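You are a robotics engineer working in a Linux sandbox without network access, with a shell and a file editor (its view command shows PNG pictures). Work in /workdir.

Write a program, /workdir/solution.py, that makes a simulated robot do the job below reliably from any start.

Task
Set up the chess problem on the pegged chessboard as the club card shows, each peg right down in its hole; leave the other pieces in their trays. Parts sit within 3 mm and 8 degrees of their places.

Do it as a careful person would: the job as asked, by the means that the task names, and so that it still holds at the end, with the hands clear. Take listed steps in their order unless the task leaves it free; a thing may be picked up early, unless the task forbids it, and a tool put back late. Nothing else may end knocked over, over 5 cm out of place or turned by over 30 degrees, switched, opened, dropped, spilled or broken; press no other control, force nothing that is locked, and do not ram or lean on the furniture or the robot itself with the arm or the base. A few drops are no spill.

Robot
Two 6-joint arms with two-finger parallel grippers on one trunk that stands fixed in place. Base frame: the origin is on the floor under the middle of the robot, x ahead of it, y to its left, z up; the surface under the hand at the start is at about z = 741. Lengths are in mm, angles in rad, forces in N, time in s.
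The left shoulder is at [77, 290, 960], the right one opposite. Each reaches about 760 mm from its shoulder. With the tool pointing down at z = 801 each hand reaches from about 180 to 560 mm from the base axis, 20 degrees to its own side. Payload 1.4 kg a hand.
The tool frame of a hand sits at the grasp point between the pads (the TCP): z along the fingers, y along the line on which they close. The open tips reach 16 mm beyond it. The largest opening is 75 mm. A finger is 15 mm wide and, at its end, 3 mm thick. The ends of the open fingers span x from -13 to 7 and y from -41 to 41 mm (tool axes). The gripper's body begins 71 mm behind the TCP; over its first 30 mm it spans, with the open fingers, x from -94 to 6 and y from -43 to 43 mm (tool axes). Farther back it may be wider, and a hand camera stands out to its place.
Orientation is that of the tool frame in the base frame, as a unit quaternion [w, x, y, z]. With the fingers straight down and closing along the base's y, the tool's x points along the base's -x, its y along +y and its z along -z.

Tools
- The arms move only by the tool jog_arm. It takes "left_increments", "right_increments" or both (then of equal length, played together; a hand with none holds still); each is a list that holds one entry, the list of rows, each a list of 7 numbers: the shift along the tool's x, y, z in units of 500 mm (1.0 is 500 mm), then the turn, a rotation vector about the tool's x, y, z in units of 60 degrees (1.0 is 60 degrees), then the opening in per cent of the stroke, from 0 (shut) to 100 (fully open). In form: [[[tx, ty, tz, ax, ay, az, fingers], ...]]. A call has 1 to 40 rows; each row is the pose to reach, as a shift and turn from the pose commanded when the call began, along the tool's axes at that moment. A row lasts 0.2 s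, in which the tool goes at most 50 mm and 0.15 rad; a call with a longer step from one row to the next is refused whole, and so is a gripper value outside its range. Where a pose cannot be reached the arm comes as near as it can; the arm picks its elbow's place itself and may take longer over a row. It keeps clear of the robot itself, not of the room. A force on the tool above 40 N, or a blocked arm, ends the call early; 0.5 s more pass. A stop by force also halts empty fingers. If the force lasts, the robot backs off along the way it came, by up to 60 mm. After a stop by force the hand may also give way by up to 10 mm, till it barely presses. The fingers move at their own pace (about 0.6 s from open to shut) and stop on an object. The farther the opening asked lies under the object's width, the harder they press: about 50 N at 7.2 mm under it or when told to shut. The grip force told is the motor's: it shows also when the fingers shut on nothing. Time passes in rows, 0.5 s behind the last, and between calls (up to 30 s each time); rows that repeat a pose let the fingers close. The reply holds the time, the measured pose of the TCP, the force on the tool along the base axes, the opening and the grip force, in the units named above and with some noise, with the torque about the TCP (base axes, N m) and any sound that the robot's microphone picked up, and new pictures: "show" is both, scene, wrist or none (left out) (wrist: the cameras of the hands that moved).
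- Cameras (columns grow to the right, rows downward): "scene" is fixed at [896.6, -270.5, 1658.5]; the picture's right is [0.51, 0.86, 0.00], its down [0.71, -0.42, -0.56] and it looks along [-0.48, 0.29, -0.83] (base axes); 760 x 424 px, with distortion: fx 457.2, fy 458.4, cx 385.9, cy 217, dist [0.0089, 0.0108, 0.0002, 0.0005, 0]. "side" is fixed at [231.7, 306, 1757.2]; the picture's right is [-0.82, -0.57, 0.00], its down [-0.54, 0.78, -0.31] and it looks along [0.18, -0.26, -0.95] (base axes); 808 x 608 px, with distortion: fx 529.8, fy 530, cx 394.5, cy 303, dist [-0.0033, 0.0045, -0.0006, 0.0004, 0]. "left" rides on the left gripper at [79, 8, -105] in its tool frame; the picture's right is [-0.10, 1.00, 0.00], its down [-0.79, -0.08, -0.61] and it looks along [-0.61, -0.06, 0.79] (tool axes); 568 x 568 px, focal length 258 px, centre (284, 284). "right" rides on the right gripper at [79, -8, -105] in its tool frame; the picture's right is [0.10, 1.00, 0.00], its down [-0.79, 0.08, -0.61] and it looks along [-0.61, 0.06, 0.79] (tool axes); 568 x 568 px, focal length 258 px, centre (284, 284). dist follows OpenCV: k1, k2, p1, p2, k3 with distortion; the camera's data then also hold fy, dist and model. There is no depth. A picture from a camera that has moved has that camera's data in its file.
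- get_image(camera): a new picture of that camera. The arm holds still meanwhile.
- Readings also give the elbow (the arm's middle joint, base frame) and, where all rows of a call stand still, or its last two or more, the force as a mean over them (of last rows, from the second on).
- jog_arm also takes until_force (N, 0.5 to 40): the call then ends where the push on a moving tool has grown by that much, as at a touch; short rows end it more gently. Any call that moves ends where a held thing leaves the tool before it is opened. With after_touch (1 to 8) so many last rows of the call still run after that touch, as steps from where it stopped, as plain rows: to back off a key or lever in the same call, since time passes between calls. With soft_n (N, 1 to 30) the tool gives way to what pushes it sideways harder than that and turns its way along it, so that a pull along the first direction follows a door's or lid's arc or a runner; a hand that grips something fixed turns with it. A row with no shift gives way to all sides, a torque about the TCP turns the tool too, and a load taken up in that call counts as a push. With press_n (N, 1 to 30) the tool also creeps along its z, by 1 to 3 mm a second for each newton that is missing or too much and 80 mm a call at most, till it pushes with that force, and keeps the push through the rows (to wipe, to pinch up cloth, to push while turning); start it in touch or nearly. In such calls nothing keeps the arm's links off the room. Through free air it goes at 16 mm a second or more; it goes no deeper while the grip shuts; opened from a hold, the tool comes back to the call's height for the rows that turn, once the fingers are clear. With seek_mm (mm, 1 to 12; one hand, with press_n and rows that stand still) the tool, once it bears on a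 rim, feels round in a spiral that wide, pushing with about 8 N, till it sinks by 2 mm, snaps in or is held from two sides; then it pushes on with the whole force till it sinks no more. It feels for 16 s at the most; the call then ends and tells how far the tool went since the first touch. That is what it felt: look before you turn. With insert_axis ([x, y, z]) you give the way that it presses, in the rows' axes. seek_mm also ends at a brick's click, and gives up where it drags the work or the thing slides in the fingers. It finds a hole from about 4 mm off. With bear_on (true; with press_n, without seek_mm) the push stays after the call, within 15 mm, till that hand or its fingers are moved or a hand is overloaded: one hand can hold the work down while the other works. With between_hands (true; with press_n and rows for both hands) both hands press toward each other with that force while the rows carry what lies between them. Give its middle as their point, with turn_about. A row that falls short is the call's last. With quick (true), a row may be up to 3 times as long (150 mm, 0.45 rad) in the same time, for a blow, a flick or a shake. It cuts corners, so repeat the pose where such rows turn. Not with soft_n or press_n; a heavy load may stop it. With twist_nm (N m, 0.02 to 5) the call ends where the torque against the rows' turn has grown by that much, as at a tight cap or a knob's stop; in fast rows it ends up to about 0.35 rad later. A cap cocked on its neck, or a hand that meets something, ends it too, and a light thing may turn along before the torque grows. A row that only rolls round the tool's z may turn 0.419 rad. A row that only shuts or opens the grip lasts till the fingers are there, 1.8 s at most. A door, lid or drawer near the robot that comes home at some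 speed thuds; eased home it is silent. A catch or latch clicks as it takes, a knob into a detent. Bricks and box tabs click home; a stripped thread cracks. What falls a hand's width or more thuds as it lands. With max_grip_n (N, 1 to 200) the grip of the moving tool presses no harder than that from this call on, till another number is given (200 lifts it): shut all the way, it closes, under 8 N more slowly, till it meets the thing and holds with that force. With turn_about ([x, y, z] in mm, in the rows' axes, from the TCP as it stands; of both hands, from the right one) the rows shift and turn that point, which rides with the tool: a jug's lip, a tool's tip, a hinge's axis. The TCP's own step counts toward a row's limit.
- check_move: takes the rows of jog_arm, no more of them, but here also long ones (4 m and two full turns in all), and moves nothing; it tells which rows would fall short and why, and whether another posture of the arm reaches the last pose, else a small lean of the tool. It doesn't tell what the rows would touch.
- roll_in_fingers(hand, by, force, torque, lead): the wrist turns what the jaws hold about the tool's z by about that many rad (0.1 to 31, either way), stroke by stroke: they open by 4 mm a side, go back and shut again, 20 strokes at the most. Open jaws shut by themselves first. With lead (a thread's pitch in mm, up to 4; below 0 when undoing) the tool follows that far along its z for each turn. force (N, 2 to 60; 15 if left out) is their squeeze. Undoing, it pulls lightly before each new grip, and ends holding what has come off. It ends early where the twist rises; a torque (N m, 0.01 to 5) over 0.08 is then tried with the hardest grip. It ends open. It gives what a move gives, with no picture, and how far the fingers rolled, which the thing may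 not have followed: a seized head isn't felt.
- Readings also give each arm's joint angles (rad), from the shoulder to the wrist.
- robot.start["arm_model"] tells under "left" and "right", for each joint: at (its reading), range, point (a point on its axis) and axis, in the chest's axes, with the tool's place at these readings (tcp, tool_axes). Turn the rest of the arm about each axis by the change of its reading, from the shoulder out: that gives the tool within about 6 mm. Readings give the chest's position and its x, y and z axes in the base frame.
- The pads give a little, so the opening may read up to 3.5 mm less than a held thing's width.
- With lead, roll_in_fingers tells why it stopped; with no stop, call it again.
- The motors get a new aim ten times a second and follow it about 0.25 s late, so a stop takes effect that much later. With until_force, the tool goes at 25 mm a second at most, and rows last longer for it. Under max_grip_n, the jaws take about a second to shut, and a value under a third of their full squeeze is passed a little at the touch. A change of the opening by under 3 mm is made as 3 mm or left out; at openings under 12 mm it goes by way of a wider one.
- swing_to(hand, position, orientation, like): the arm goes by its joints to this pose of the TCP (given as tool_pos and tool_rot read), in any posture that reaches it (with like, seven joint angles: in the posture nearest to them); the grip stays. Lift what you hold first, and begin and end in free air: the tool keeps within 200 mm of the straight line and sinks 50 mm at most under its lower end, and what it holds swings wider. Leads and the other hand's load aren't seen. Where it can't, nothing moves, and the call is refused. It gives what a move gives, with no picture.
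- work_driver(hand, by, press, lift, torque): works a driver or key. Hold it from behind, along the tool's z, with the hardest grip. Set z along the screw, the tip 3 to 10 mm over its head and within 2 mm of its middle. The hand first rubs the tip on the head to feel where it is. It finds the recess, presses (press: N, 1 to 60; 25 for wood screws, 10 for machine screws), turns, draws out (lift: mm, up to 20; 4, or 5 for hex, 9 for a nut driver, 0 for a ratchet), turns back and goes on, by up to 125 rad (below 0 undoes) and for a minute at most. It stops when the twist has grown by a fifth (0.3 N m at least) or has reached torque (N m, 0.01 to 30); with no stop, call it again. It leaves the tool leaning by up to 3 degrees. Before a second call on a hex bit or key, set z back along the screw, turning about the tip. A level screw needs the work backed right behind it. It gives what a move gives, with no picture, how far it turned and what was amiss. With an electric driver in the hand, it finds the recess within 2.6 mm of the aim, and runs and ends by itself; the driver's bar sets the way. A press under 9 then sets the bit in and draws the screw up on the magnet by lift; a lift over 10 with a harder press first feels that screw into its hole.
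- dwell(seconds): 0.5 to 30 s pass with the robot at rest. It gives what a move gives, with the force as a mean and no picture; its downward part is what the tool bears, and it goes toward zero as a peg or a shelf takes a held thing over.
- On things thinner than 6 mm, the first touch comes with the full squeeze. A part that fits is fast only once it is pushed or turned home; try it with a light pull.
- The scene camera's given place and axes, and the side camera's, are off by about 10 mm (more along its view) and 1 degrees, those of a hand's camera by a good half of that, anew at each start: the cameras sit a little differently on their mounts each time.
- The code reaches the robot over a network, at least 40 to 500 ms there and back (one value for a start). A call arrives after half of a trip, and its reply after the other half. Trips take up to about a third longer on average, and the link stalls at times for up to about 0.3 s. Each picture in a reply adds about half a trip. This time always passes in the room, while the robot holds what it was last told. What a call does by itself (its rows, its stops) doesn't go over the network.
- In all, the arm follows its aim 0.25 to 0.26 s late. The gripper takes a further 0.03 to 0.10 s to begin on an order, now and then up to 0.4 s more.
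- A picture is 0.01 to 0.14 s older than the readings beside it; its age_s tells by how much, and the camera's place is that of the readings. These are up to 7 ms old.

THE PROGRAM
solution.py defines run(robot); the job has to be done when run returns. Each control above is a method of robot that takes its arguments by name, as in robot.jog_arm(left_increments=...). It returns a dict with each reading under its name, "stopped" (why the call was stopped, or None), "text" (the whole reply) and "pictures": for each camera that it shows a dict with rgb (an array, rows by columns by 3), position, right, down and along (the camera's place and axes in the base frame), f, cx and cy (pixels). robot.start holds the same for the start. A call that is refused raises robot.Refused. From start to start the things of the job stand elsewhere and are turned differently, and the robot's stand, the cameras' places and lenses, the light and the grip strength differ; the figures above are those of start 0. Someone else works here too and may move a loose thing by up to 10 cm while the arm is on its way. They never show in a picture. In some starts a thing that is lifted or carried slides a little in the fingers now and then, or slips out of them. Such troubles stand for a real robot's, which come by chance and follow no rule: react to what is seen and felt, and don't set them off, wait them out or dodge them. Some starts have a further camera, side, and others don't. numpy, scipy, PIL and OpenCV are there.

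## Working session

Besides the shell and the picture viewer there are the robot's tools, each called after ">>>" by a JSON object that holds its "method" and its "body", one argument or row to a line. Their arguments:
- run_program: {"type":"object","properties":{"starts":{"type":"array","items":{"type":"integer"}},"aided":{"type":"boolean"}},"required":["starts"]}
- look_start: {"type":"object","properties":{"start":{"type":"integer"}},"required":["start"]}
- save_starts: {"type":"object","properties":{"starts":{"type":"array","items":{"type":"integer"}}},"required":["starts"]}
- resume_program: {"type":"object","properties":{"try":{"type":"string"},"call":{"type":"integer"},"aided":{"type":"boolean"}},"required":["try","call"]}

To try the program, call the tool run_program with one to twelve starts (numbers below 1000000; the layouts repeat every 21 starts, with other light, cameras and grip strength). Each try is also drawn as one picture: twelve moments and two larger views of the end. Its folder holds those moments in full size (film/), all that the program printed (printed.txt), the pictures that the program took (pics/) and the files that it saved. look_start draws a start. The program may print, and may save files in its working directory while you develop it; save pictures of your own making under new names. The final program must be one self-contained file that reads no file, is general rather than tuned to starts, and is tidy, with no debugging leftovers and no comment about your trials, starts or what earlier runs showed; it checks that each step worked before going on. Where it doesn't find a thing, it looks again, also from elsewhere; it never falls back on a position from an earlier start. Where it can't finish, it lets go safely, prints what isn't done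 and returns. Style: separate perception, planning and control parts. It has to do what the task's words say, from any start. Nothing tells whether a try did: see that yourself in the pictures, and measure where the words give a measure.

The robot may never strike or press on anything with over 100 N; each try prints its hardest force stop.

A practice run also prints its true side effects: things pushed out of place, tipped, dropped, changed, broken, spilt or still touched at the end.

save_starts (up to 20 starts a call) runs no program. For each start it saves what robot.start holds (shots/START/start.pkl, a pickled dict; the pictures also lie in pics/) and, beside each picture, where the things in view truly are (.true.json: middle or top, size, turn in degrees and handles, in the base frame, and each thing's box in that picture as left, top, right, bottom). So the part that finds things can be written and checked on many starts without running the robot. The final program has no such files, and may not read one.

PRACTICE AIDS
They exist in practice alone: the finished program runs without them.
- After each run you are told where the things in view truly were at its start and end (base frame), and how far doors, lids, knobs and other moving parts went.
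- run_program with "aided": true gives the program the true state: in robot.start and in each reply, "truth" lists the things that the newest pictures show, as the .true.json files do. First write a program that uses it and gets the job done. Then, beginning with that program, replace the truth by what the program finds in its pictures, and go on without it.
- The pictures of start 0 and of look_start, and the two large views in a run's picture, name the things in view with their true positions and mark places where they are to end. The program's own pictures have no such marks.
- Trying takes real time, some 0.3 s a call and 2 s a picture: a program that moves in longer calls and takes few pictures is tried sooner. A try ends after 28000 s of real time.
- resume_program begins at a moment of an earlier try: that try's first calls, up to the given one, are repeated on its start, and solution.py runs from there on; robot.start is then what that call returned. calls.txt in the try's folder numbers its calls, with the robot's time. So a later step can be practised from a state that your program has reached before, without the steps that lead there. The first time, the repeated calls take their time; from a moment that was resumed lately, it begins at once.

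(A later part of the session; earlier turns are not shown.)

View /workdir/runs/031_start228/film.png

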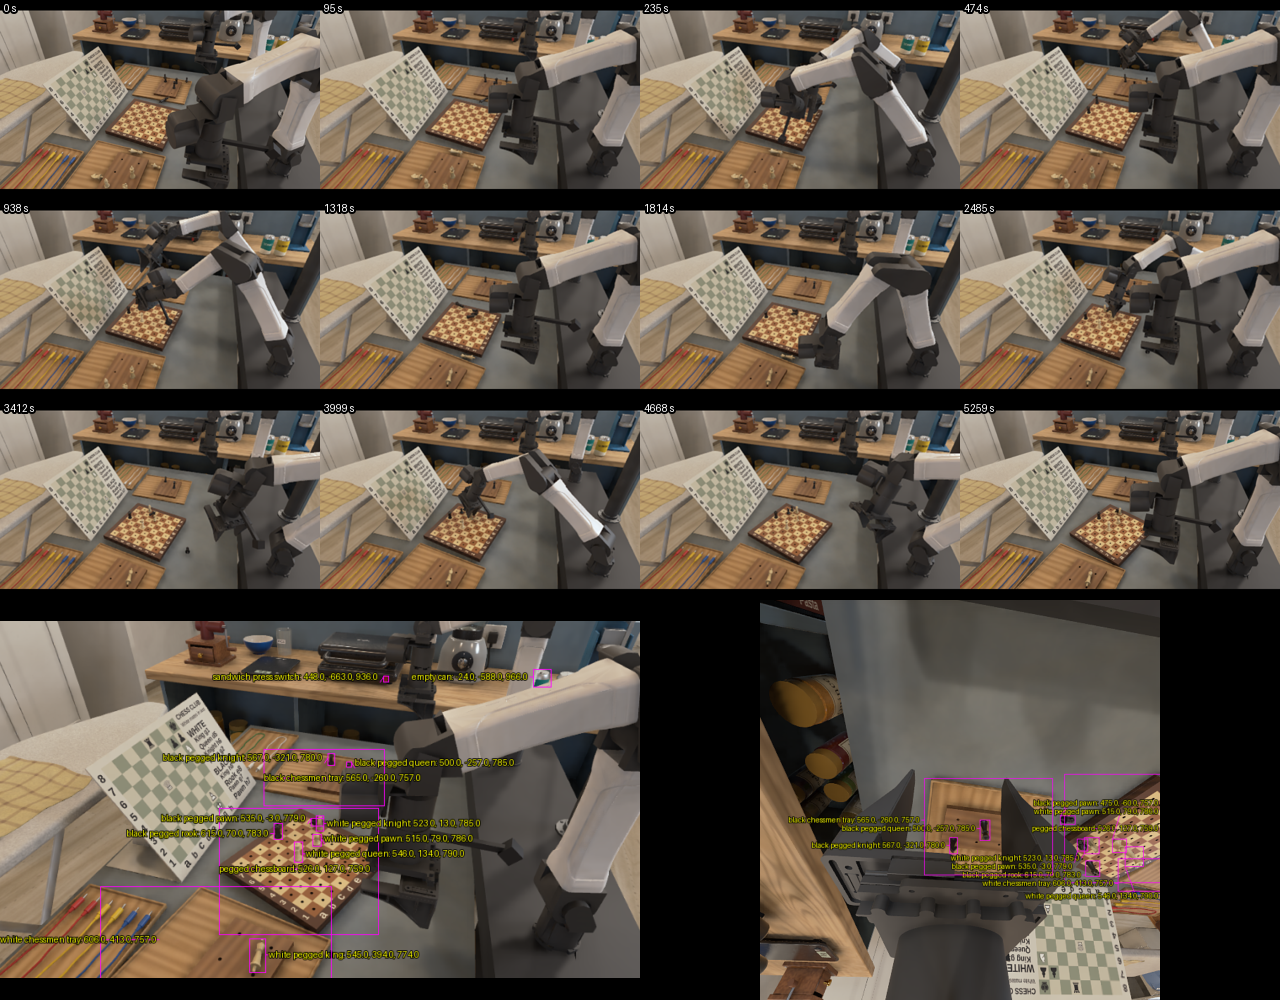

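```bash
cd /workdir && cat src/k_arm.py src/l_crew.py src/g_scene.py
```

```text
# ======================================================================================
# Control: one arm.
# ======================================================================================

class Setback(Exception):
    """A step didn't work; the scene has to be looked at again."""


class Arm:
    """Moves a hand to true poses, closing the loop on its readings, and takes its pictures."""

    MOST_PUSH = 10.0

    def __init__(self, robot, hand):
        self.robot, self.hand = robot, hand
        self._take_in(robot.start)
        self.command, self.last_shift, self.aim = self.reading, np.zeros(3), FULL_OPENING
        picture = (robot.start if hand in robot.start["pictures"] else robot.get_image(camera=hand))["pictures"][hand]
        self.eye = Eye(hand, picture, self.reading)

    def _take_in(self, reply):
        joints = np.delete(np.array(reply[f"{self.hand}_joint angles"], float), 2)
        self.reading = pose(tool_at(self.hand, joints)[:3, :3], reply[f"{self.hand}_tool_pos"])
        self.opening = float(reply[f"{self.hand}_grip_width"])
        self.force = np.array(reply.get(f"{self.hand}_mean force", reply[f"{self.hand}_contact_force"]), float)

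    @property
    def tool(self):
        return self.eye.errors.true_pose(self.reading)

    @property
    def shut_on_nothing(self):
        return self.opening < 2

    def turn_to(self, tool):
        return norm(twist_between(self.tool, tool)[3:])

    def resists(self, way):
        """Tells if something pushes back against a direction by more than the joints' friction does."""
        return -self.force @ unit(way) > self.MOST_PUSH

    def _play(self, commands, **options):
        """Runs through commanded poses, a row each; returns the last reply."""
        for begin in range(0, len(commands), 40):
            batch = unstretched(self.hand, np.array(commands[begin:begin + 40]))
            steps = inverse(self.command) @ batch
            rows = np.c_[steps[:, :3, 3] / 500, turn_of(steps) / (60 * DEG),
                         np.full(len(steps), np.clip(100 * self.aim / FULL_OPENING, 0, 100))]
            try:
                reply = self.robot.jog_arm(**{f"{self.hand}_increments": [rows.tolist()]}, **options)
            except self.robot.Refused as refusal:
                raise Setback(f"the {self.hand} arm refused a move: {refusal}") from None
            self._take_in(reply)
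            self.command, self.last_shift = batch[-1], (batch[-1] - self.command)[:3, 3]
            lag = norm(self.command[:3, 3] - self.reading[:3, 3])
            if reply["stopped"] or "would meet" in reply["text"] or lag > 40:
                self._take_in(self.robot.dwell(seconds=1.0))
                self.command = self.reading
                raise Setback(f"the {self.hand} arm stopped short ({reply['stopped'] or 'out of reach'})")
        return reply

    def follow(self, tools, step=30.0):
        """Goes through true tool poses, at most a step (mm) a row."""
        sag = np.clip(self.command[2, 3] - self.reading[2, 3], 0, 15) * UP
        fine = [self.command]
        for reading in self.eye.errors.reading_for(np.array(tools)):
            fine.extend(straight(fine[-1], shifted(reading, sag), step / 5, 0.025))
        commands = [self.command]
        for here, following in zip(fine, fine[1:]):
            twist = twist_between(commands[-1], following)
            if norm(twist[:3]) > step or norm(twist[3:]) > 0.125:
                commands.append(here)
        self._play(commands[1:] + fine[-1:] * 3)

    def nudge(self, shift, step=3.0, turn=(0, 0, 0)):
        """Shifts and turns the commanded pose, which keeps its lead over sag and friction."""
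        commands = list(straight(self.command, twisted(self.command, np.r_[shift, turn]), step, 0.05))
        self._play(commands + commands[-1:])

    def rise(self, height, step=5.0):
        """Goes straight up, after giving up any push downward."""
        self.nudge((height + max(self.reading[2, 3] - self.command[2, 3], 0)) * UP, step)

    def glide(self, tool, step=6.0):
        """Goes straight to a true pose nearby."""
        twist = twist_between(self.reading, self.eye.errors.reading_for(tool))
        self.nudge(twist[:3], step, twist[3:] * (norm(twist[3:]) > 1.0 * DEG))

    def settle(self, place, point=(0, 0, 0), tolerance=(0.7, 0.7, 1.5), tries=5):
        """Brings a point of the tool to a true place against sag and friction, but no farther down
        than onto what lies beneath."""
        landed = False
        for _ in range(tries):
            if self.resists(-UP) and not landed:
                landed = True
                self.rise(0)
            miss = place - out_of(self.tool, point)
            if landed:
                miss[2] = max(miss[2], 0)
            if norm(miss / tolerance) < 1:
                break
            gain = np.where(miss * self.last_shift > 0, 0.85, 0.6)  # The arm overshoots on turning back.
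            self.nudge(gain * miss * (np.abs(miss) > 0.4 * np.array(tolerance)))

    def set_fingers(self, opening, **options):
        self.aim = opening
        self._play([self.command] * 3, **options)

    def look(self):
        reply = self.robot.get_image(camera=self.hand)
        view = self.eye.view(reply["pictures"][self.hand], self.opening)
        self.reading = view.reading
        return view
# ======================================================================================
# Control: looking around.
# ======================================================================================

class Crew:
    """Both arms in their scene: moves them through free air and has them look at things."""

    def __init__(self, robot):
        self.scene = Scene()
        self.arms = {hand: Arm(robot, hand) for hand in HANDS}
        self.surprises = 0  # How often the board or a tray wasn't seen where it was expected.

    @property
    def confused(self):
        return self.surprises >= 4

    def room(self, hand):
        return Room(self.scene, self.arms[hand].eye, self.arms[OTHER[hand]].tool)

    def travel(self, hand, tool, opening=FULL_OPENING, margin=25.0, load=None):
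        """Takes a hand to a pose through free air, with an opening or with a load."""
        arm = self.arms[hand]
        if load is None:
            balls = hand_balls(hand, arm.opening, opening)
        else:
            balls = np.vstack([hand_balls(hand, arm.opening), load])
        room = self.room(hand)
        for share in (1.0, 0.55):
            way = plan_way(room, arm.tool, room.within_reach(tool), balls, share * margin)
            if way is not None:
                break
        else:
            raise Setback(f"there is no free way for the {hand} arm")
        if load is None:
            if arm.aim != opening and way[0, 2, 3] > arm.tool[2, 3] + margin / 2:
                arm.follow(way[:1], 15.0)
            arm.aim = opening
        arm.follow(way)

    def park(self, hand):
        """Takes an empty hand out of the way; where that is blocked, it first edges into the open."""
        arm, place = self.arms[hand], parked(self.scene, hand)
        for tries_left in (3, 2, 1, 0):
            try:
                if norm(arm.tool[:3, 3] - place[:3, 3]) > 40:
                    self.travel(hand, place)
                return
            except Setback:
                if not tries_left:
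                    raise
                arm.nudge(way_out(self.room(hand), arm.tool, hand_balls(hand, arm.opening)), 6.0)

    def hand_for(self, spot):
        """The hand that is nearer to a spot; the other one makes way."""
        hand = min(HANDS, key=lambda hand: norm(spot - shoulder(hand)))
        self.park(OTHER[hand])
        return hand

    def look(self, hand, point):
        """A new view whose pose is corrected by the landmarks near a point."""
        arm, other = self.arms[hand], self.arms[OTHER[hand]]
        view = arm.look()
        view.block(placed(other.tool, hand_balls(other.hand, other.opening), 0.8))
        expected, landmarks = view.tool, self.scene.landmarks_near(point)
        arm.eye.locate(view, landmarks)
        self.surprises += is_missing(view, landmarks[0]) or norm((view.tool - expected)[:3, 3]) > 18
        return view

    def look_at(self, hand, target, distance, turn, elevation):
        """A view of a target, from a direction turned aside from the arm's own."""
        heading = bearing(target - shoulder(hand)) + turn
        tool = best_viewpoint(self.room(hand), target, distance, heading, elevation, self.arms[hand].tool)
        if tool is None:
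            raise Setback(f"the {hand} arm has no place to look from")
        self.travel(hand, tool)
        return self.look(hand, target)

    def _get_bearings(self, hand, least):
        """Looks over the table, at least so many times, till the camera's mount and the board are found."""
        arm, views = self.arms[hand], []
        self.park(OTHER[hand])
        for tool in overviews(hand):
            self.travel(hand, tool)
            views.append(arm.look())
            mount = measure_mount(views) if len(views) >= least else None
            if mount is None:
                continue
            arm.eye.mount = mount
            for view in views:
                view.mount = mount
            seen = [frame for frame in map(Board.search, views) if frame is not None]
            if len(seen) >= 2:
                self.scene.board = self.scene.board or Board(set_level(seen[-1]))
                return [view for view in views if arm.eye.locate_afresh(view, self.scene.board)]
        raise Setback(f"the {hand} camera doesn't find the board")

    def find_furniture(self, looks):
        """Finds the board and the trays, with all that was known of them and of the arms' errors forgotten."""
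        self.scene.forget()
        for arm in self.arms.values():
            arm.eye.errors = ArmErrors(arm.hand)
        views = [view for hand in HANDS for view in self._get_bearings(hand, looks)]
        self.scene.trays = Tray.search(views, self.scene.board)
        if len(self.scene.trays) < 2:
            raise Setback("a tray isn't found")

    def check_tray(self, tray):
        """Measures where a tray stands beside the board, as a slight push moves it."""
        hand, views = self.hand_for(tray.frame[:3, 3]), []
        for tool in overviews(hand)[1:3]:
            self.travel(hand, tool)
            views.append(self.arms[hand].look())
        views = [view for view in views if self.arms[hand].eye.locate(view, [self.scene.board])]
        self.surprises += not self.scene.refit_tray(views, tray)

    def read_card(self):
        """Looks at the card from one place after another till its diagram is clear."""
        card = Card(self.scene.board)
        for number, (distance, turn, hand) in enumerate(itertools.product((390, 460), (0, 14, -14), HANDS[::-1])):
            self.park(OTHER[hand])
            card.take_in(self.look_at(hand, card.middle + 50 * EY, distance, turn * DEG, 28 * DEG))
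            problem = card.read(1.25 - 0.02 * number) if number else None
            if problem:
                return problem
        raise Setback("the card can't be read")

    def survey(self, frame, turn):
        """Finds the pieces round a frame's origin, looking from directions turned aside both ways."""
        hand = self.hand_for(frame[:3, 3])
        corners = out_of(frame, rectangle(np.array([0, -15]), np.array([50, 55]), RACK_TOP))
        views = [self.look_at(hand, corner, 275, side * turn, 60 * DEG)
                 for side in (-1, 1) for corner in corners[::-side]]
        spots = out_of(frame, lattice(np.arange(-215, 216, 3), np.arange(-230, 165, 3)))
        self.scene.search([view for view in views if view.located], spots, afresh=True)

    def examine(self, piece, turns=(-42, 42), radius=120):
        """Has a close look at a piece's place: measures the piece, checks its neighbours and
        searches there for what is lost."""
        spot = level(piece.middle) + (TABLE + 20) * UP
        hand = self.hand_for(spot)
        views = [self.look_at(hand, spot, 230, turn * DEG, 58 * DEG) for turn in turns]
        if not any(view.located for view in views):
            self.surprises += 1
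            raise Setback(f"nothing round the {piece} is where it was")
        self.scene.lose_vanished(views, spot)
        if piece in self.scene.pieces:
            self.scene.refit(views, piece)
        spots = lattice(*[np.arange(-radius, radius + 1, 3)] * 2)
        self.scene.search(views, spot + spots[norm(spots) < radius])

    def inspect_board(self):
        """Looks over the board and gives up each piece that isn't right down in its hole any more."""
        middle, views = out_of(self.scene.board.frame, BOARD_TOP * UP), []
        for hand in HANDS:
            self.park(OTHER[hand])
            views += [self.look_at(hand, middle + [ahead, 50 * SIDE[hand], 0], 240, turn * SIDE[hand] * DEG, 45 * DEG)
                      for ahead, turn in ((-60, 30), (60, 30), (60, -35), (-60, -35))]
        for hole, piece in itertools.product(map(self.scene.board.hole, SQUARES), list(self.scene.pieces)):
            if piece.sits_in(hole):
                showing = [view for view in views if view.shows(piece.at([PEG_LENGTH, piece.shape.length])).all()]
                showing.sort(key=lambda view: norm(view.eye - hole) / norm(level(unit(view.eye - hole))))
                self.scene.check_seat(showing[:3] or views, piece, hole)
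# ======================================================================================
# Perception: all that is known of the table.
# ======================================================================================

class Eye:
    """A hand's camera: turns its pictures into views and learns where the hand truly is."""

    def __init__(self, hand, picture, reading):
        self.hand, self.errors = hand, ArmErrors(hand)
        self.mount = self.given_mount = inverse(reading) @ self._given_pose(picture)

    @staticmethod
    def _given_pose(picture):
        axes = np.array([picture[name] for name in ("right", "down", "along")]).T
        return pose(rotation(turn_of(axes)), picture["position"])

    def view(self, picture, opening):
        reading = self._given_pose(picture) @ inverse(self.given_mount)
        return View(picture, self.hand, reading, opening, self.errors.true_pose(reading), self.mount)

    def locate(self, view, landmarks):
        """Corrects the view's pose by landmarks and learns from it; tells if that worked."""
        found = register(view, landmarks, self.errors.doubt(view.reading))
        if found is not None:
            self.errors.learn(view.reading, *found)
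        return found is not None

    def locate_afresh(self, view, board):
        """The same by a search for the board, however far off the view's pose is."""
        seen = Board.search(view)
        if seen is not None:
            view.tool = board.frame @ inverse(seen) @ view.tool
        return seen is not None and self.locate(view, [board])


class Scene:
    def __init__(self):
        self.problem = {}  # For each square of the card, its piece's colour and kind.
        self.forget()

    def forget(self):
        self.board, self.trays, self.pieces = None, [], []
        self.lost = []  # Pieces that are no longer where they were last seen.
        self.failed_poses = []  # Tool poses at which something went wrong.

    def marks(self):
        """Points of board and trays by which a camera finds its place."""
        return np.vstack([landmark.marks for landmark in [self.board] + self.trays])

    def landmarks_near(self, point):
        """The two nearest of board and trays."""
        landmarks = self.trays + [self.board] * (self.board is not None)
        return sorted(landmarks, key=lambda landmark: norm(level(landmark.frame[:3, 3] - point)))[:2]

    def solids(self, of_tray):
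        """The frames of board and trays, each with the boxes that it is made of."""
        boards = [(self.board.frame, [BOARD_BOX])] if self.board else []
        return boards + [(tray.frame, of_tray) for tray in self.trays]

    def ground_gap(self, points, stretch=1.0):
        """How far points lie from the table, the board and the trays; below zero inside them.
        Heights count by a stretch more than level distances."""
        gap = stretch * (points[..., 2] - TABLE)
        for frame, boxes in self.solids(SOLID_TRAY):
            local = into(frame, points)
            near = (np.abs(local[..., 0]) < 190) & (np.abs(local[..., 1]) < 205) & (local[..., 2] < 100)
            (x, y, z), least = local[near].T.copy(), gap[near]
            for low, high in boxes if len(least) else ():
                beyond = np.array([np.maximum(low[0] - x, x - high[0]), np.maximum(low[1] - y, y - high[1]),
                                   stretch * (z - high[2])])
                least = np.minimum(least, np.sqrt(np.sum(np.maximum(beyond, 0)**2, 0)) + np.minimum(beyond.max(0), 0))
            gap[near] = least
        return gap

    def hides(self, eye, points):
        """Which points lie behind or in the board or a tray."""
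        hidden = np.zeros(len(points), bool)
        for frame, boxes in self.solids(SEEN_TRAY):
            local = into(frame, points)
            if len(points) and np.abs(local[0]).max() < 230:
                low, high = np.swapaxes(boxes, 0, 1)[:, :, None]
                hidden |= behind_box(into(frame, eye), local, low + 0.4, high - 0.4).any(0)
        return hidden

    def is_seated(self, piece):
        return any(piece.sits_in(self.board.hole(square)) for square in SQUARES)

    def lose(self, piece):
        if piece in self.pieces:
            self.pieces.remove(piece)
        self.lost.append(piece)

    def refit_tray(self, views, tray):
        """Measures a tray anew and takes the pieces in it to have gone with it; tells if it was seen."""
        seen = Tray(tray.frame)
        if not views or seen.fit(views) < 0.45:
            return False
        for piece in self.pieces + self.lost:
            if tray.gap(piece.middle) < 0:
                piece.frame = seen.frame @ inverse(tray.frame) @ piece.frame
        tray.frame = seen.frame
        return True

    def sighted(self, views, piece, height=PEG_LENGTH):
        """A resting piece as the views show it, and the share of its outline that lies on edges."""
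        return Tracker(self, views, piece).follow(piece, piece.at(height), np.eye(3), Tracker.AT_REST)

    def lose_vanished(self, views, spot):
        """Gives up the loose pieces round a spot whose places the views show empty; tells if any."""
        vanished = []
        for piece in self.pieces:
            if norm(piece.middle - spot) < 190 and not self.is_seated(piece):
                core, others, votes = piece.core, balls_of(set(self.pieces) - {piece}), []
                for view in views:
                    in_sight = (view.shows(core) & (norm(core - view.eye) > 70) & ~self.hides(view.eye, core - 2 * UP)
                                & ~behind_balls(view.eye, core, others))
                    votes.extend(sample(evidence_in(view, self)[piece.colour], view.project(core[in_sight])))
                if len(votes) > 6 and np.mean(votes) < -0.45 and self.sighted(views, piece)[1] < 0.42:
                    vanished.append(piece)
        for piece in vanished:
            self.lose(piece)
        return bool(vanished)

    def refit(self, views, piece):
        """Measures a piece anew, or gives it up if no piece of its kind is there."""
        study = Study(self, views, piece.colour, [other for other in self.pieces if other is not piece])
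        seen = study.identify(study.on_edges(piece, views), 1.12)
        if seen is None or seen.name != piece.name:
            self.lose(piece)
        else:
            vars(piece).update(vars(seen))

    def check_seat(self, views, piece, hole):
        """Tells if a piece sits right down in a hole; if not, it is given up."""
        home = standing_in(piece, hole)
        seen, agreement = Tracker(self, views, home).follow(home, hole, np.eye(3), Tracker.IN_HOLE)
        if agreement < Tracker.GOOD_FIT or not seen.sits_in(hole):
            self.lose(piece)
            return False
        piece.frame = standing_in(seen, hole).frame
        return True

    def search(self, views, spots, afresh=False):
        """Searches some spots of the table for the lost pieces, or what else is in their places;
        or, afresh, for all loose pieces."""
        places = [lost.middle for lost in self.lost]
        for colour in COLOURS:
            known = [piece for piece in self.pieces if not afresh or piece.colour != colour or self.is_seated(piece)]
            shapes = [shape for shape in SHAPES.values()
                      if afresh or any(piece.name == (colour, shape.kind) for piece in self.lost)]
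            for piece in Study(self, views, colour, known).search(spots, shapes) if shapes else ():
                former = [lost for lost in self.lost if lost.name == piece.name]
                if former:
                    self.lost.remove(min(former, key=lambda lost: norm(lost.middle - piece.middle)))
                if former or afresh or any(norm(place - piece.middle) < 30 for place in places):
                    self.pieces = [other for other in self.pieces if piece.gap(other.core).min() > 0] + [piece]
```

```bash
cd /workdir/runs/031_start228 && grep -n dwell calls.txt | head -20; grep -v "jog_arm\|get_image\|dwell" calls.txt | head; awk '$2>1080 && $2<1330' calls.txt | awk '{printf "%s:%s:%s ",$1,$2,substr($4,1,1)}'; echo; ls pics | grep png | sort -n | awk -F_ '$1>600 && $1<900' | tr '\n' ' ' | sed 's/.png//g'
```

```text
615:615 1145.6 s dwell
1249:1249 2430.5 s dwell
1280:1280 2486.0 s dwell
1313:1313 2544.4 s dwell
1987:1987 4006.3 s dwell
2032:2032 4081.2 s dwell
2450:2450 4862.4 s dwell
2470:2470 4893.4 s dwell
2495:2495 4947.2 s dwell
2514:2514 4978.0 s dwell
2533:2533 5014.6 s dwell
2555:2555 5049.9 s dwell
579:1080.1:j 580:1081.1:j 581:1082.2:j 582:1083.2:j 583:1083.4:g 584:1083.8:g 585:1086.5:j 586:1089.5:j 587:1089.7:g 588:1090.0:g 589:1092.7:j 590:1096.5:j 591:1100.8:j 592:1105.1:j 593:1105.3:g 594:1107.6:j 595:1107.8:g 596:1110.0:j 597:1110.2:g 598:1113.1:j 599:1113.2:g 600:1120.8:j 601:1124.9:j 602:1125.0:g 603:1128.5:j 604:1128.6:g 605:1133.0:j 606:1133.2:g 607:1135.8:j 608:1136.0:g 609:1137.8:j 610:1138.9:j 611:1141.1:j 612:1142.2:j 613:1142.3:g 614:1144.7:j 615:1145.6:d 616:1147.6:j 617:1149.1:j 618:1151.8:j 619:1151.9:g 620:1155.7:j 621:1155.8:g 622:1163.7:j 623:1163.8:g 624:1166.3:j 625:1166.4:g 626:1169.0:j 627:1169.1:g 628:1172.3:j 629:1172.5:g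 630:1183.0:j 631:1183.1:g 632:1185.3:j 633:1185.5:g 634:1188.0:j 635:1188.2:g 636:1190.7:j 637:1190.9:g 638:1195.6:j 639:1195.8:g 640:1202.0:j 641:1202.2:g 642:1204.3:j 643:1204.5:g 644:1206.9:j 645:1207.0:g 646:1233.7:j 647:1236.8:j 648:1236.9:g 649:1239.2:j 650:1239.4:g 651:1241.7:j 652:1241.9:g 653:1243.9:j 654:1244.1:g 655:1248.5:j 656:1248.7:g 657:1251.0:j 658:1251.1:g 659:1253.2:j 660:1253.3:g 661:1255.4:j 662:1255.5:g 663:1268.7:j 664:1268.8:g 665:1270.9:j 666:1271.0:g 667:1273.0:j 668:1273.2:g 669:1275.2:j 670:1275.3:g 671:1278.3:j 672:1278.5:g 673:1280.6:j 674:1280.7:g 675:1282.8:j 676:1282.9:g 677:1285.0:j 678:1285.2:g 679:1318.1:j 680:1320.6:j 681:1320.7:g 682:1323.1:j 683:1323.2:g 684:1325.7:j 685:1325.8:g 686:1328.4:j 687:1328.5:g 
602_left 605_left 606_right 611_left 612_right 615_left 616_right 618_left 619_right 622_left 623_right 633_left 634_right 637_left 638_right 644_right 646_right 648_right 650_right 653_left 655_left 657_left 659_left 664_left 670_left 673_left 675_left 677_left 679_left 681_left 683_left 685_left 687_left 689_left 691_left 693_left 695_left 697_left 701_right 703_right 705_right 707_right 709_right 711_right 713_right 715_right 717_right 719_right 721_right 723_right 725_right 727_right 729_right 731_right 735_left 737_left 739_left 741_left 743_left 745_left 747_left 749_left 751_left 753_left 755_left 757_left 759_left 761_left 763_left 765_left 769_left 771_left 773_left 775_left 778_right 780_right 782_right 784_right 787_left 789_left 791_left 793_left 796_right 798_right 800_right 802_right 805_left 807_left 809_left 811_left 814_left 816_left 818_left 820_left 823_right 825_right 827_right 829_right 831_right 833_right 835_right 837_right 839_right 842_right 844_right 846_right 848_right 850_right 852_right 854_right 857_left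 859_left 861_left 863_left 865_left 867_left 869_left 871_left 873_left 875_left 877_left 879_left 881_left 883_left 886_left 888_left 895_left 899_left 
```

```bash
cd /workdir/dev && cat > strip.py <<'P'
import sys,glob,cv2,numpy as np,os
run,a,b=sys.argv[1],int(sys.argv[2]),int(sys.argv[3]);size=int(sys.argv[4]) if len(sys.argv)>4 else 320;cols=int(sys.argv[5]) if len(sys.argv)>5 else 5
d=f'/workdir/runs/{run}/'
g=[int(l.split()[0]) for l in open(d+'calls.txt') if 'get_image' in l]
p=sorted([f for f in glob.glob(d+'pics/*.png') if not os.path.basename(f).startswith('000')],key=lambda f:int(os.path.basename(f).split('_')[0]))
print(len(g),len(p));ims=[]
for n,f in zip(g,p):
    if a<=n<=b:
        im=cv2.imread(f);im=(255*(im/255)**.75).astype('u1');im=cv2.resize(im,(size,size),interpolation=cv2.INTER_AREA);cv2.putText(im,f'{n} {os.path.basename(f)[:-4]}',(3,14),0,.5,(0,255,0),1);ims.append(im)
while len(ims)%cols:ims.append(ims[0]*0)
cv2.imwrite('/workdir/v/strip.png',np.vstack([np.hstack(ims[k:k+cols]) for k in range(0,len(ims),cols)]))
P
python strip.py 031_start228 570 621 320 5; cat hook.py trace.py n.sh
```

```text
1094 1094


# ---- development hooks ----
import pickle as _pk, time as _time, traceback as _tb
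np.set_printoptions(precision=1, suppress=True, linewidth=200)
_LOG = None; _TXT = None; TRUTH = {}; _N = [0]; _PENDING = []
def note(*a):
    print(f'[{_N[0]}]', *a, file=_TXT, flush=True)
def record(kind, **d):
    _pk.dump(dict(kind=kind, call=_N[0], **d), _LOG); _LOG.flush()
def flush_views():
    while _PENDING:
        v = _PENDING.pop(0)
        record('view', n=v.n, rgb=v.rgb, f=v.focal, hand=v.hand, reading=v.reading, opening=v.opening, tool=v.tool, mount=v.mount,
               located=bool(v.located), tag=v.tag, truth=v.truth, mask=np.packbits(v.unmasked>0) if 'unmasked' in vars(v) else None)
class Proxy:
    def __init__(s, robot):
        global _LOG, _TXT
        _LOG = open('log.pk', 'wb'); _TXT = open('notes.txt', 'w'); _N[0] = 0; TRUTH.clear(); del _PENDING[:]
        s.r = robot; s.start = robot.start; s.Refused = robot.Refused; s.seen(robot.start); s.last = robot.start
    def seen(s, r):
        for t in r.get('truth') or []:
            k = t['name']
            if k == 'black pegged pawn':
                both = [u for u in r['truth'] if u['name'] == k]
                ks = [k + '0', k + '1']
                d = [norm(np.subtract(TRUTH[x]['centre'], t['centre'])) if x in TRUTH else 15 for x in ks]
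                k = ks[[u is t for u in both].index(True)] if len(both) == 2 else ks[int(np.argmin(d))]
            TRUTH[k] = dict(t, call=_N[0])
    def __getattr__(s, name):
        def call(**kw):
            if len(_PENDING) > 12: flush_views()
            r = getattr(s.r, name)(**kw); _N[0] += 1; s.seen(r); s.last = r
            record('call', name=name, kw=kw, reply={k: v for k, v in r.items() if k != 'pictures'})
            return r
        return call
TAG = ['']
_look = Arm.look
def _look2(s):
    v = _look(s); v.n = _N[0]; v.tag = TAG[0]; v.truth = s.robot.last.get('truth'); _PENDING.append(v); return v
Arm.look = _look2
def true_frame(t):
    return pose(about(UP, t['yaw'] * DEG), [*t['centre'][:2], t['foot_top_z'][0]])
def to_world(scene, centre):
    "truth point -> my world, through the nearest landmark"
    names = [n for n in ('pegged chessboard', 'white chessmen tray', 'black chessmen tray') if n in TRUTH]
    n = min(names, key=lambda n: norm(np.subtract(TRUTH[n]['centre'], centre)))
    F = scene.board.frame if 'board' in n else sorted(scene.trays, key=lambda t: t.frame[1, 3])['white' in n].frame
    return out_of(F @ inverse(true_frame(TRUTH[n])), centre)
def snapshot(c, name, **extra):
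    flush_views(); S = c.scene
    st = dict(board=S.board.frame, trays=[t.frame for t in S.trays], pieces=[(p.colour, p.shape.kind, p.frame) for p in S.pieces], truth=dict(TRUTH), extra=extra, n=_N[0],
              arms={h: dict(command=a.command, aim=a.aim, reading=a.reading, opening=a.opening, mount=a.eye.mount, given=a.eye.given_mount,
                            err={k: v for k, v in vars(a.eye.errors).items()}) for h, a in c.arms.items()})
    _pk.dump(st, open(f'state_{name}.pk', 'wb'))
def restore(robot, path, cls=None):
    st = _pk.load(open('/workdir/runs/' + path + '.pk', 'rb')); cls = cls or Crew; c = cls.__new__(cls); S = c.scene = Scene()
    S.board = Board(st['board']); S.trays = [Tray(f) for f in st['trays']]; S.pieces = [Piece(a, SHAPES[k], f) for a, k, f in st['pieces']]
    TRUTH.update(st['truth']); c.arms = {}; _N[0] = st['n']
    for h, d in st['arms'].items():
        a = c.arms[h] = Arm.__new__(Arm); a.robot = robot; a.hand = h
        a.command, a.aim, a.reading, a.opening = d['command'], d['aim'], d['reading'], d['opening']; a.force = np.zeros(3); a.last_shift = np.zeros(3)
        e = a.eye = Eye.__new__(Eye); e.hand = h; e.mount = d['mount']; e.given_mount = d['given']; e.errors = ArmErrors(h); vars(e.errors).update(d['err'])
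    record('scene', board=S.board.frame, trays=[t.frame for t in S.trays])
    return c, st['extra']
PROBLEM={'g1':('white','king'),'d5':('white','queen'),'h6':('white','knight'),'g2':('white','pawn'),'h8':('black','king'),'e8':('black','rook'),'g7':('black','pawn'),'h7':('black','pawn')}
CUR={};STAT=[]
def _wrap(cls,name,before=None,after=None):
    f=getattr(cls,name)
    def g(s,*a,**k):
        if before:before(s,*a,**k)
        r=f(s,*a,**k)
        try:
            if after:after(s,r,*a,**k)
        except Exception:note('DEV ERROR',_tb.format_exc()[-300:])
        return r
    setattr(cls,name,g)
def _tr(p):
    ts=[t for k,t in TRUTH.items() if k.startswith(f'{p.colour} pegged {p.shape.kind}')]
    if not ts or 'pegged chessboard' not in TRUTH:return ''
    S=CUR['job'].scene;t=min(ts,key=lambda t:norm(to_world(S,t['centre'])-p.middle))
    return f"| truth d{p.middle-to_world(S,t['centre'])} tilt {t['tilt']} @{t['call']}"
def _pd(p): return f"{p} {p.middle} tilt {angle_between(p.axis,UP)/DEG:.0f} head {bearing(p.axis)/DEG:.0f} {_tr(p)}"
def _td(T): return f"{T[:3,3]} tilt {-np.arcsin(T[2,0])/DEG:.0f} head {bearing(-T[:3,0])/DEG:.0f} roll {np.arcsin(T[2,1])/DEG:.0f}"
def _tag(t):
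    def f(s,*a,**k):TAG[0]=t
    return f
def _loc0(s,v,lm):CUR['T']=v.tool
def _loc(s,r,v,lm):
    d=twist_between(CUR['T'],v.tool)
    if not r or norm(d[:3])>5:note('   locate',v.hand[0],TAG[0],r,d*[1,1,1,57,57,57])
_wrap(Eye,'locate',_loc0,_loc)
def _fol(s,r,piece,pivot,axes,spreads):
    record('fit',views=[v.n for v in s.free],piece=(*piece.name,r[0].frame),prior=piece.frame,pivot=pivot,axes=axes,spreads=spreads,agree=r[1],others=[(*p.name,p.frame) for p in s.scene.pieces]);CUR.setdefault('ag',[]).append(f'{r[1]:.2f}')
_wrap(Tracker,'follow',None,_fol)
def _ag():return '/'.join(CUR.pop('ag',[]))
_wrap(Handler,'_aim_at_piece',_tag('aim'),lambda s,r,*a:note('  aim',_ag(),'shift',r[:3,3]-(s.piece.frame@s.hold.tool)[:3,3],'togo',r[:3,3]-s.arm.tool[:3,3],'lead',s.arm.command[:3,3]-s.arm.reading[:3,3]))
def _m0(s,*a,**k):CUR['g']=s.grip
def _m(s,r,*a,**k):
    g=CUR['g'];h=s.hold.height;note('  held',_ag(),'open',s.arm.opening,'pivot',s.grip.at(h),'gamma %.0f out %.0f'%(np.arctan2(-s.grip.axis[0],-s.grip.axis[2])/DEG,s.grip.axis[1]/DEG),'dtip',s.grip.at(0)-g.at(0),'tilt %.0f'%(angle_between(s.held.axis,UP)/DEG),('tip %s'%(s.held.at(0)-CUR['hole'])) if TAG[0]=='set' else '',_tr(s.held))
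_wrap(Handler,'_measure',_m0,_m)
def _si(s,hole):TAG[0]='set';CUR['hole']=hole
_wrap(Handler,'set_in',_si,lambda s,r,h:note('  seated',_ag(),_pd(s.piece)))
_wrap(Handler,'_come_over',None,lambda s,r,h:note('  over',_td(s.arm.tool)))
_wrap(Handler,'_enter',None,lambda s,r,h:r or (note('  ENTER FAILED'),STAT.append('miss')))
_wrap(Handler,'_stand_up',lambda s,*a:note('  stand up'))
_wrap(Handler,'lay_down',_tag('lay'),lambda s,r,*a:note('  laid',_pd(s.piece)))
_wrap(Handler,'recover',lambda s,*a:note('  RECOVER',_ag(),_sys.exc_info()[1]))
_wrap(Crew,'examine',_tag('examine'));_wrap(Crew,'survey',_tag('survey'))
_wrap(Crew,'find_furniture',_tag('over'),lambda s,r,n:record('scene',board=s.scene.board.frame,trays=[t.frame for t in s.scene.trays]))
def _cr(s,r,c):
    F={q:s._figure(np.mean(p,0)) for q,p in s.patches.items() if p};note('card',len(F),r==PROBLEM,'%.2f'%min([f[1] for f in F.values()]+[9]))
    if r and r!=PROBLEM:STAT.append('WRONG CARD')
_wrap(Card,'read',None,_cr);_wrap(Crew,'read_card',_tag('card'))
_wrap(Scene,'lose',lambda s,p:note('  LOSE',TAG[0],_pd(p)))
def _s0(s,views,spots,*a,**k):
    CUR['known']=list(s.pieces)
    if s.lost:record('search',views=[v.n for v in views],spots=spots,pieces=[(*p.name,p.frame) for p in s.pieces],lost=[(*p.name,p.frame) for p in s.lost])
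_wrap(Scene,'search',_s0,lambda s,r,*a,**k:[note('  found',_pd(p)) for p in s.pieces if p not in CUR['known']])
def _h0(s,router,plan):
    p=router.piece;T=p.frame@plan.hold.tool;k='S' if isinstance(plan,Shove) else 'H' if plan.stop.upright else 'T';STAT.append(k+'p'*bool(plan.hold.height==ON_PEG))
    note(' PLAN',k,_pd(p),f'risk {plan.risk:.1f}',plan.hold.hand,'s',plan.hold.height,f'open {plan.hold.opening:.0f}',_td(T),f'skew {np.arcsin(T[:3,1]@p.axis)/DEG:.0f}','pad',into(T,p.at(plan.hold.height)),'to',plan.stroke if k=='S' else plan.stop.middle)
_wrap(Job,'_handle',_h0)
import sys as _sys
def _a0(s,sq):
    note('ADVANCE',sq,s.steps[sq],'surprises',s.crew.surprises,f'cpu {_time.process_time()-CUR["t0"]:.0f}');flush_views()
    if s.steps[sq]==0:STAT.append(sq+':')
    snapshot(s.crew,str(_N[0]),problem=s.scene.problem,failed=s.scene.failed_poses,steps=dict(s.steps),lost=[(*p.name,p.frame) for p in s.scene.lost])
    if STAT.count('!')>=LIMIT:raise RuntimeError('too many setbacks')
_wrap(Job,'_advance',_a0)
def _sb(s,msg):Exception.__init__(s,msg);note('SETBACK',msg);STAT.append('!')
Setback.__init__=_sb
_wrap(Job,'__init__',lambda s,r:CUR.update(job=s))
LIMIT=12;RESUME=None
_wrap(Crew,'inspect_board',_tag('inspect'),lambda s,r:(note('inspected',_ag()),STAT.append('inspect')))
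_wrap(Job,'take_stock',lambda s:(note('STOCK',s.crew.surprises),STAT.append('stock')))
_run=run
def run(robot):
    robot=Proxy(robot);CUR['t0']=_time.process_time();del STAT[:]
    try:
        if RESUME:
            job=CUR['job']=Job.__new__(Job);job.crew,x=restore(robot,RESUME);job.crew.surprises=0;job.scene=job.crew.scene;job.scene.problem=x['problem'];job.scene.failed_poses=x.get('failed',[]);job.steps=x['steps'];job.scene.lost=[Piece(a,SHAPES[k],f) for a,k,f in x['lost']]
            print(job.work(),job.open_squares());job.clear_hands()
        else:_run(robot)
    except Exception: print(_tb.format_exc()[-150:]);note(_tb.format_exc())
    print(*STAT,f'cpu {_time.process_time()-CUR["t0"]:.0f}');flush_views();record('truth',truth=TRUTH)
def _rt0(s,v,t):CUR['tf']=t.frame
def _rt(s,r,v,t):
    d=twist_between(CUR['tf'],t.frame)[[0,1,5]]*[1,1,57]
    if not r or np.abs(d*[1,1,3]).max()>1.2:note('  TRAY',r,len(v),d);STAT.append('tray' if r else 'NOTRAY')
_wrap(Scene,'refit_tray',_rt0,_rt);_wrap(Crew,'check_tray',_tag('tray'))
#!/bin/bash
# n.sh run first last : notes between calls
awk -v a=$2 -v b=$3 '{n=substr($1,2,length($1)-2)+0; if(n>=a&&n<=b)print}' /workdir/runs/$1/notes.txt | sed 's/  */ /g; s/\[ /[/g; s/ \]/]/g; s/| truth//' | cut -c1-${4:-230}
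```

View /workdir/v/strip.png

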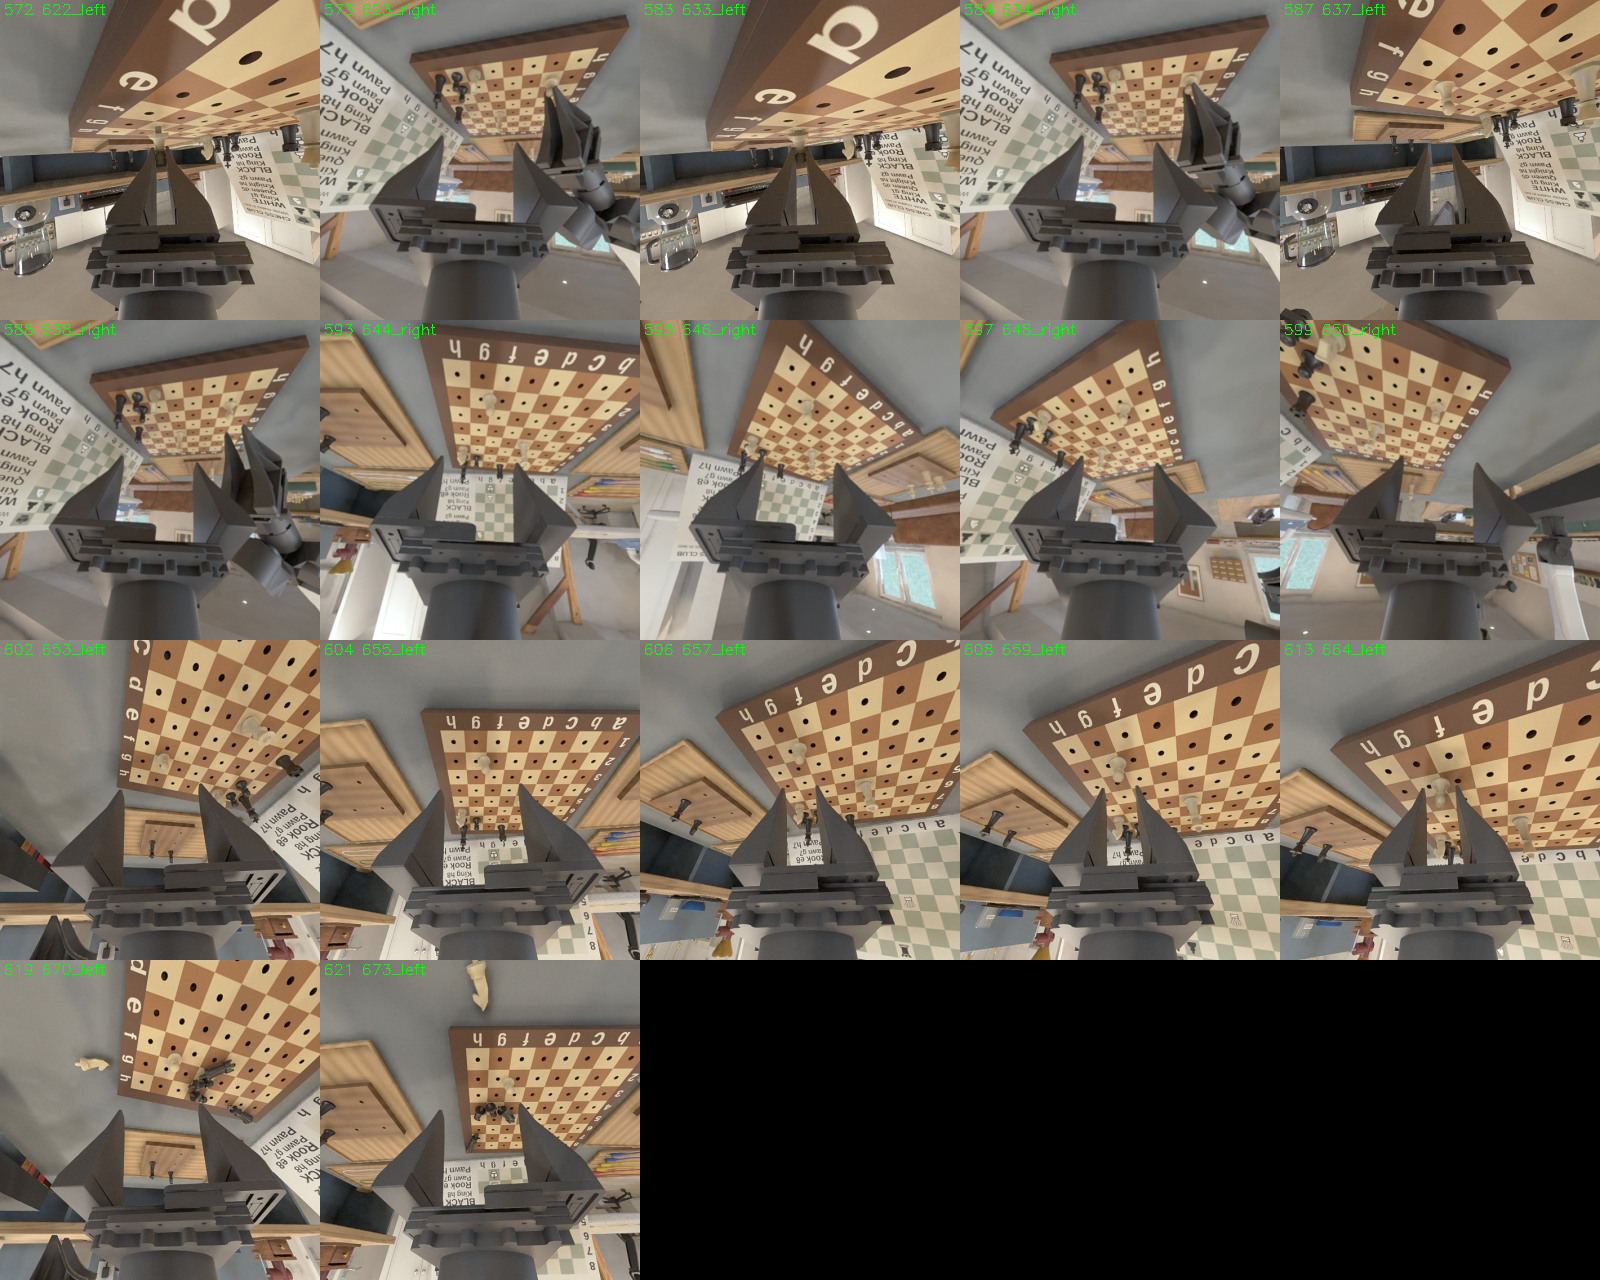

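```bash
cd /workdir/dev && python - <<'P'
import cv2,numpy as np
d='/workdir/runs/031_start228/pics/'
s=568/320
L=[('605_left',158,135),('606_right',232,85),('611_left',158,135),('612_right',232,85),('615_left',158,135),('616_right',232,85),('618_left',158,135),('619_right',232,85),('622_left',158,135),('623_right',232,85),('633_left',158,135),('634_right',232,85),('637_left',164,97),('638_right',231,87),('644_right',170,83),('648_right',164,90),('653_left',163,121),('659_left',158,129),('664_left',160,150),('670_left',173,100)]
ims=[]
for f,x,y in L:
    im=cv2.imread(d+f+'.png');c=cv2.getRectSubPix(im,(90,90),(x*s,y*s));c=(255*(c/255)**.8).astype('u1');c=cv2.resize(c,(300,300),interpolation=cv2.INTER_CUBIC);cv2.putText(c,f,(3,14),0,.5,(0,255,0),1);ims.append(c)
cv2.imwrite('/workdir/v/z.png',np.vstack([np.hstack(ims[k:k+5]) for k in range(0,20,5)]))
P
awk '$1>520 && $1<590' ../runs/031_start228/calls.txt | awk '{printf "%s:%s:%s ",$1,$2,substr($4,1,1)}'
```

```text
521:984.6:j 522:986.7:j 523:987.7:j 524:987.9:g 525:990.8:j 526:992.7:j 527:994.1:j 528:994.3:g 529:998.3:j 530:998.4:g 531:1001.0:j 532:1002.3:j 533:1003.7:j 534:1006.4:j 535:1011.5:j 536:1011.6:g 537:1015.5:j 538:1015.6:g 539:1027.3:j 540:1027.5:g 541:1030.3:j 542:1030.4:g 543:1032.3:j 544:1034.4:j 545:1035.4:j 546:1035.6:g 547:1038.3:j 548:1040.2:j 549:1041.6:j 550:1041.8:g 551:1047.0:j 552:1047.2:g 553:1049.5:j 554:1053.5:j 555:1053.7:g 556:1054.0:g 557:1058.0:j 558:1059.3:j 559:1060.3:j 560:1061.4:j 561:1061.5:g 562:1061.8:g 563:1063.8:j 564:1064.9:j 565:1065.0:g 566:1065.3:g 567:1067.4:j 568:1067.5:g 569:1067.8:g 570:1070.2:j 571:1071.7:j 572:1071.8:g 573:1072.3:g 574:1074.6:j 575:1075.8:j 576:1076.9:j 577:1078.0:j 578:1079.0:j 579:1080.1:j 580:1081.1:j 581:1082.2:j 582:1083.2:j 583:1083.4:g 584:1083.8:g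 585:1086.5:j 586:1089.5:j 587:1089.7:g 588:1090.0:g 589:1092.7:j 
```

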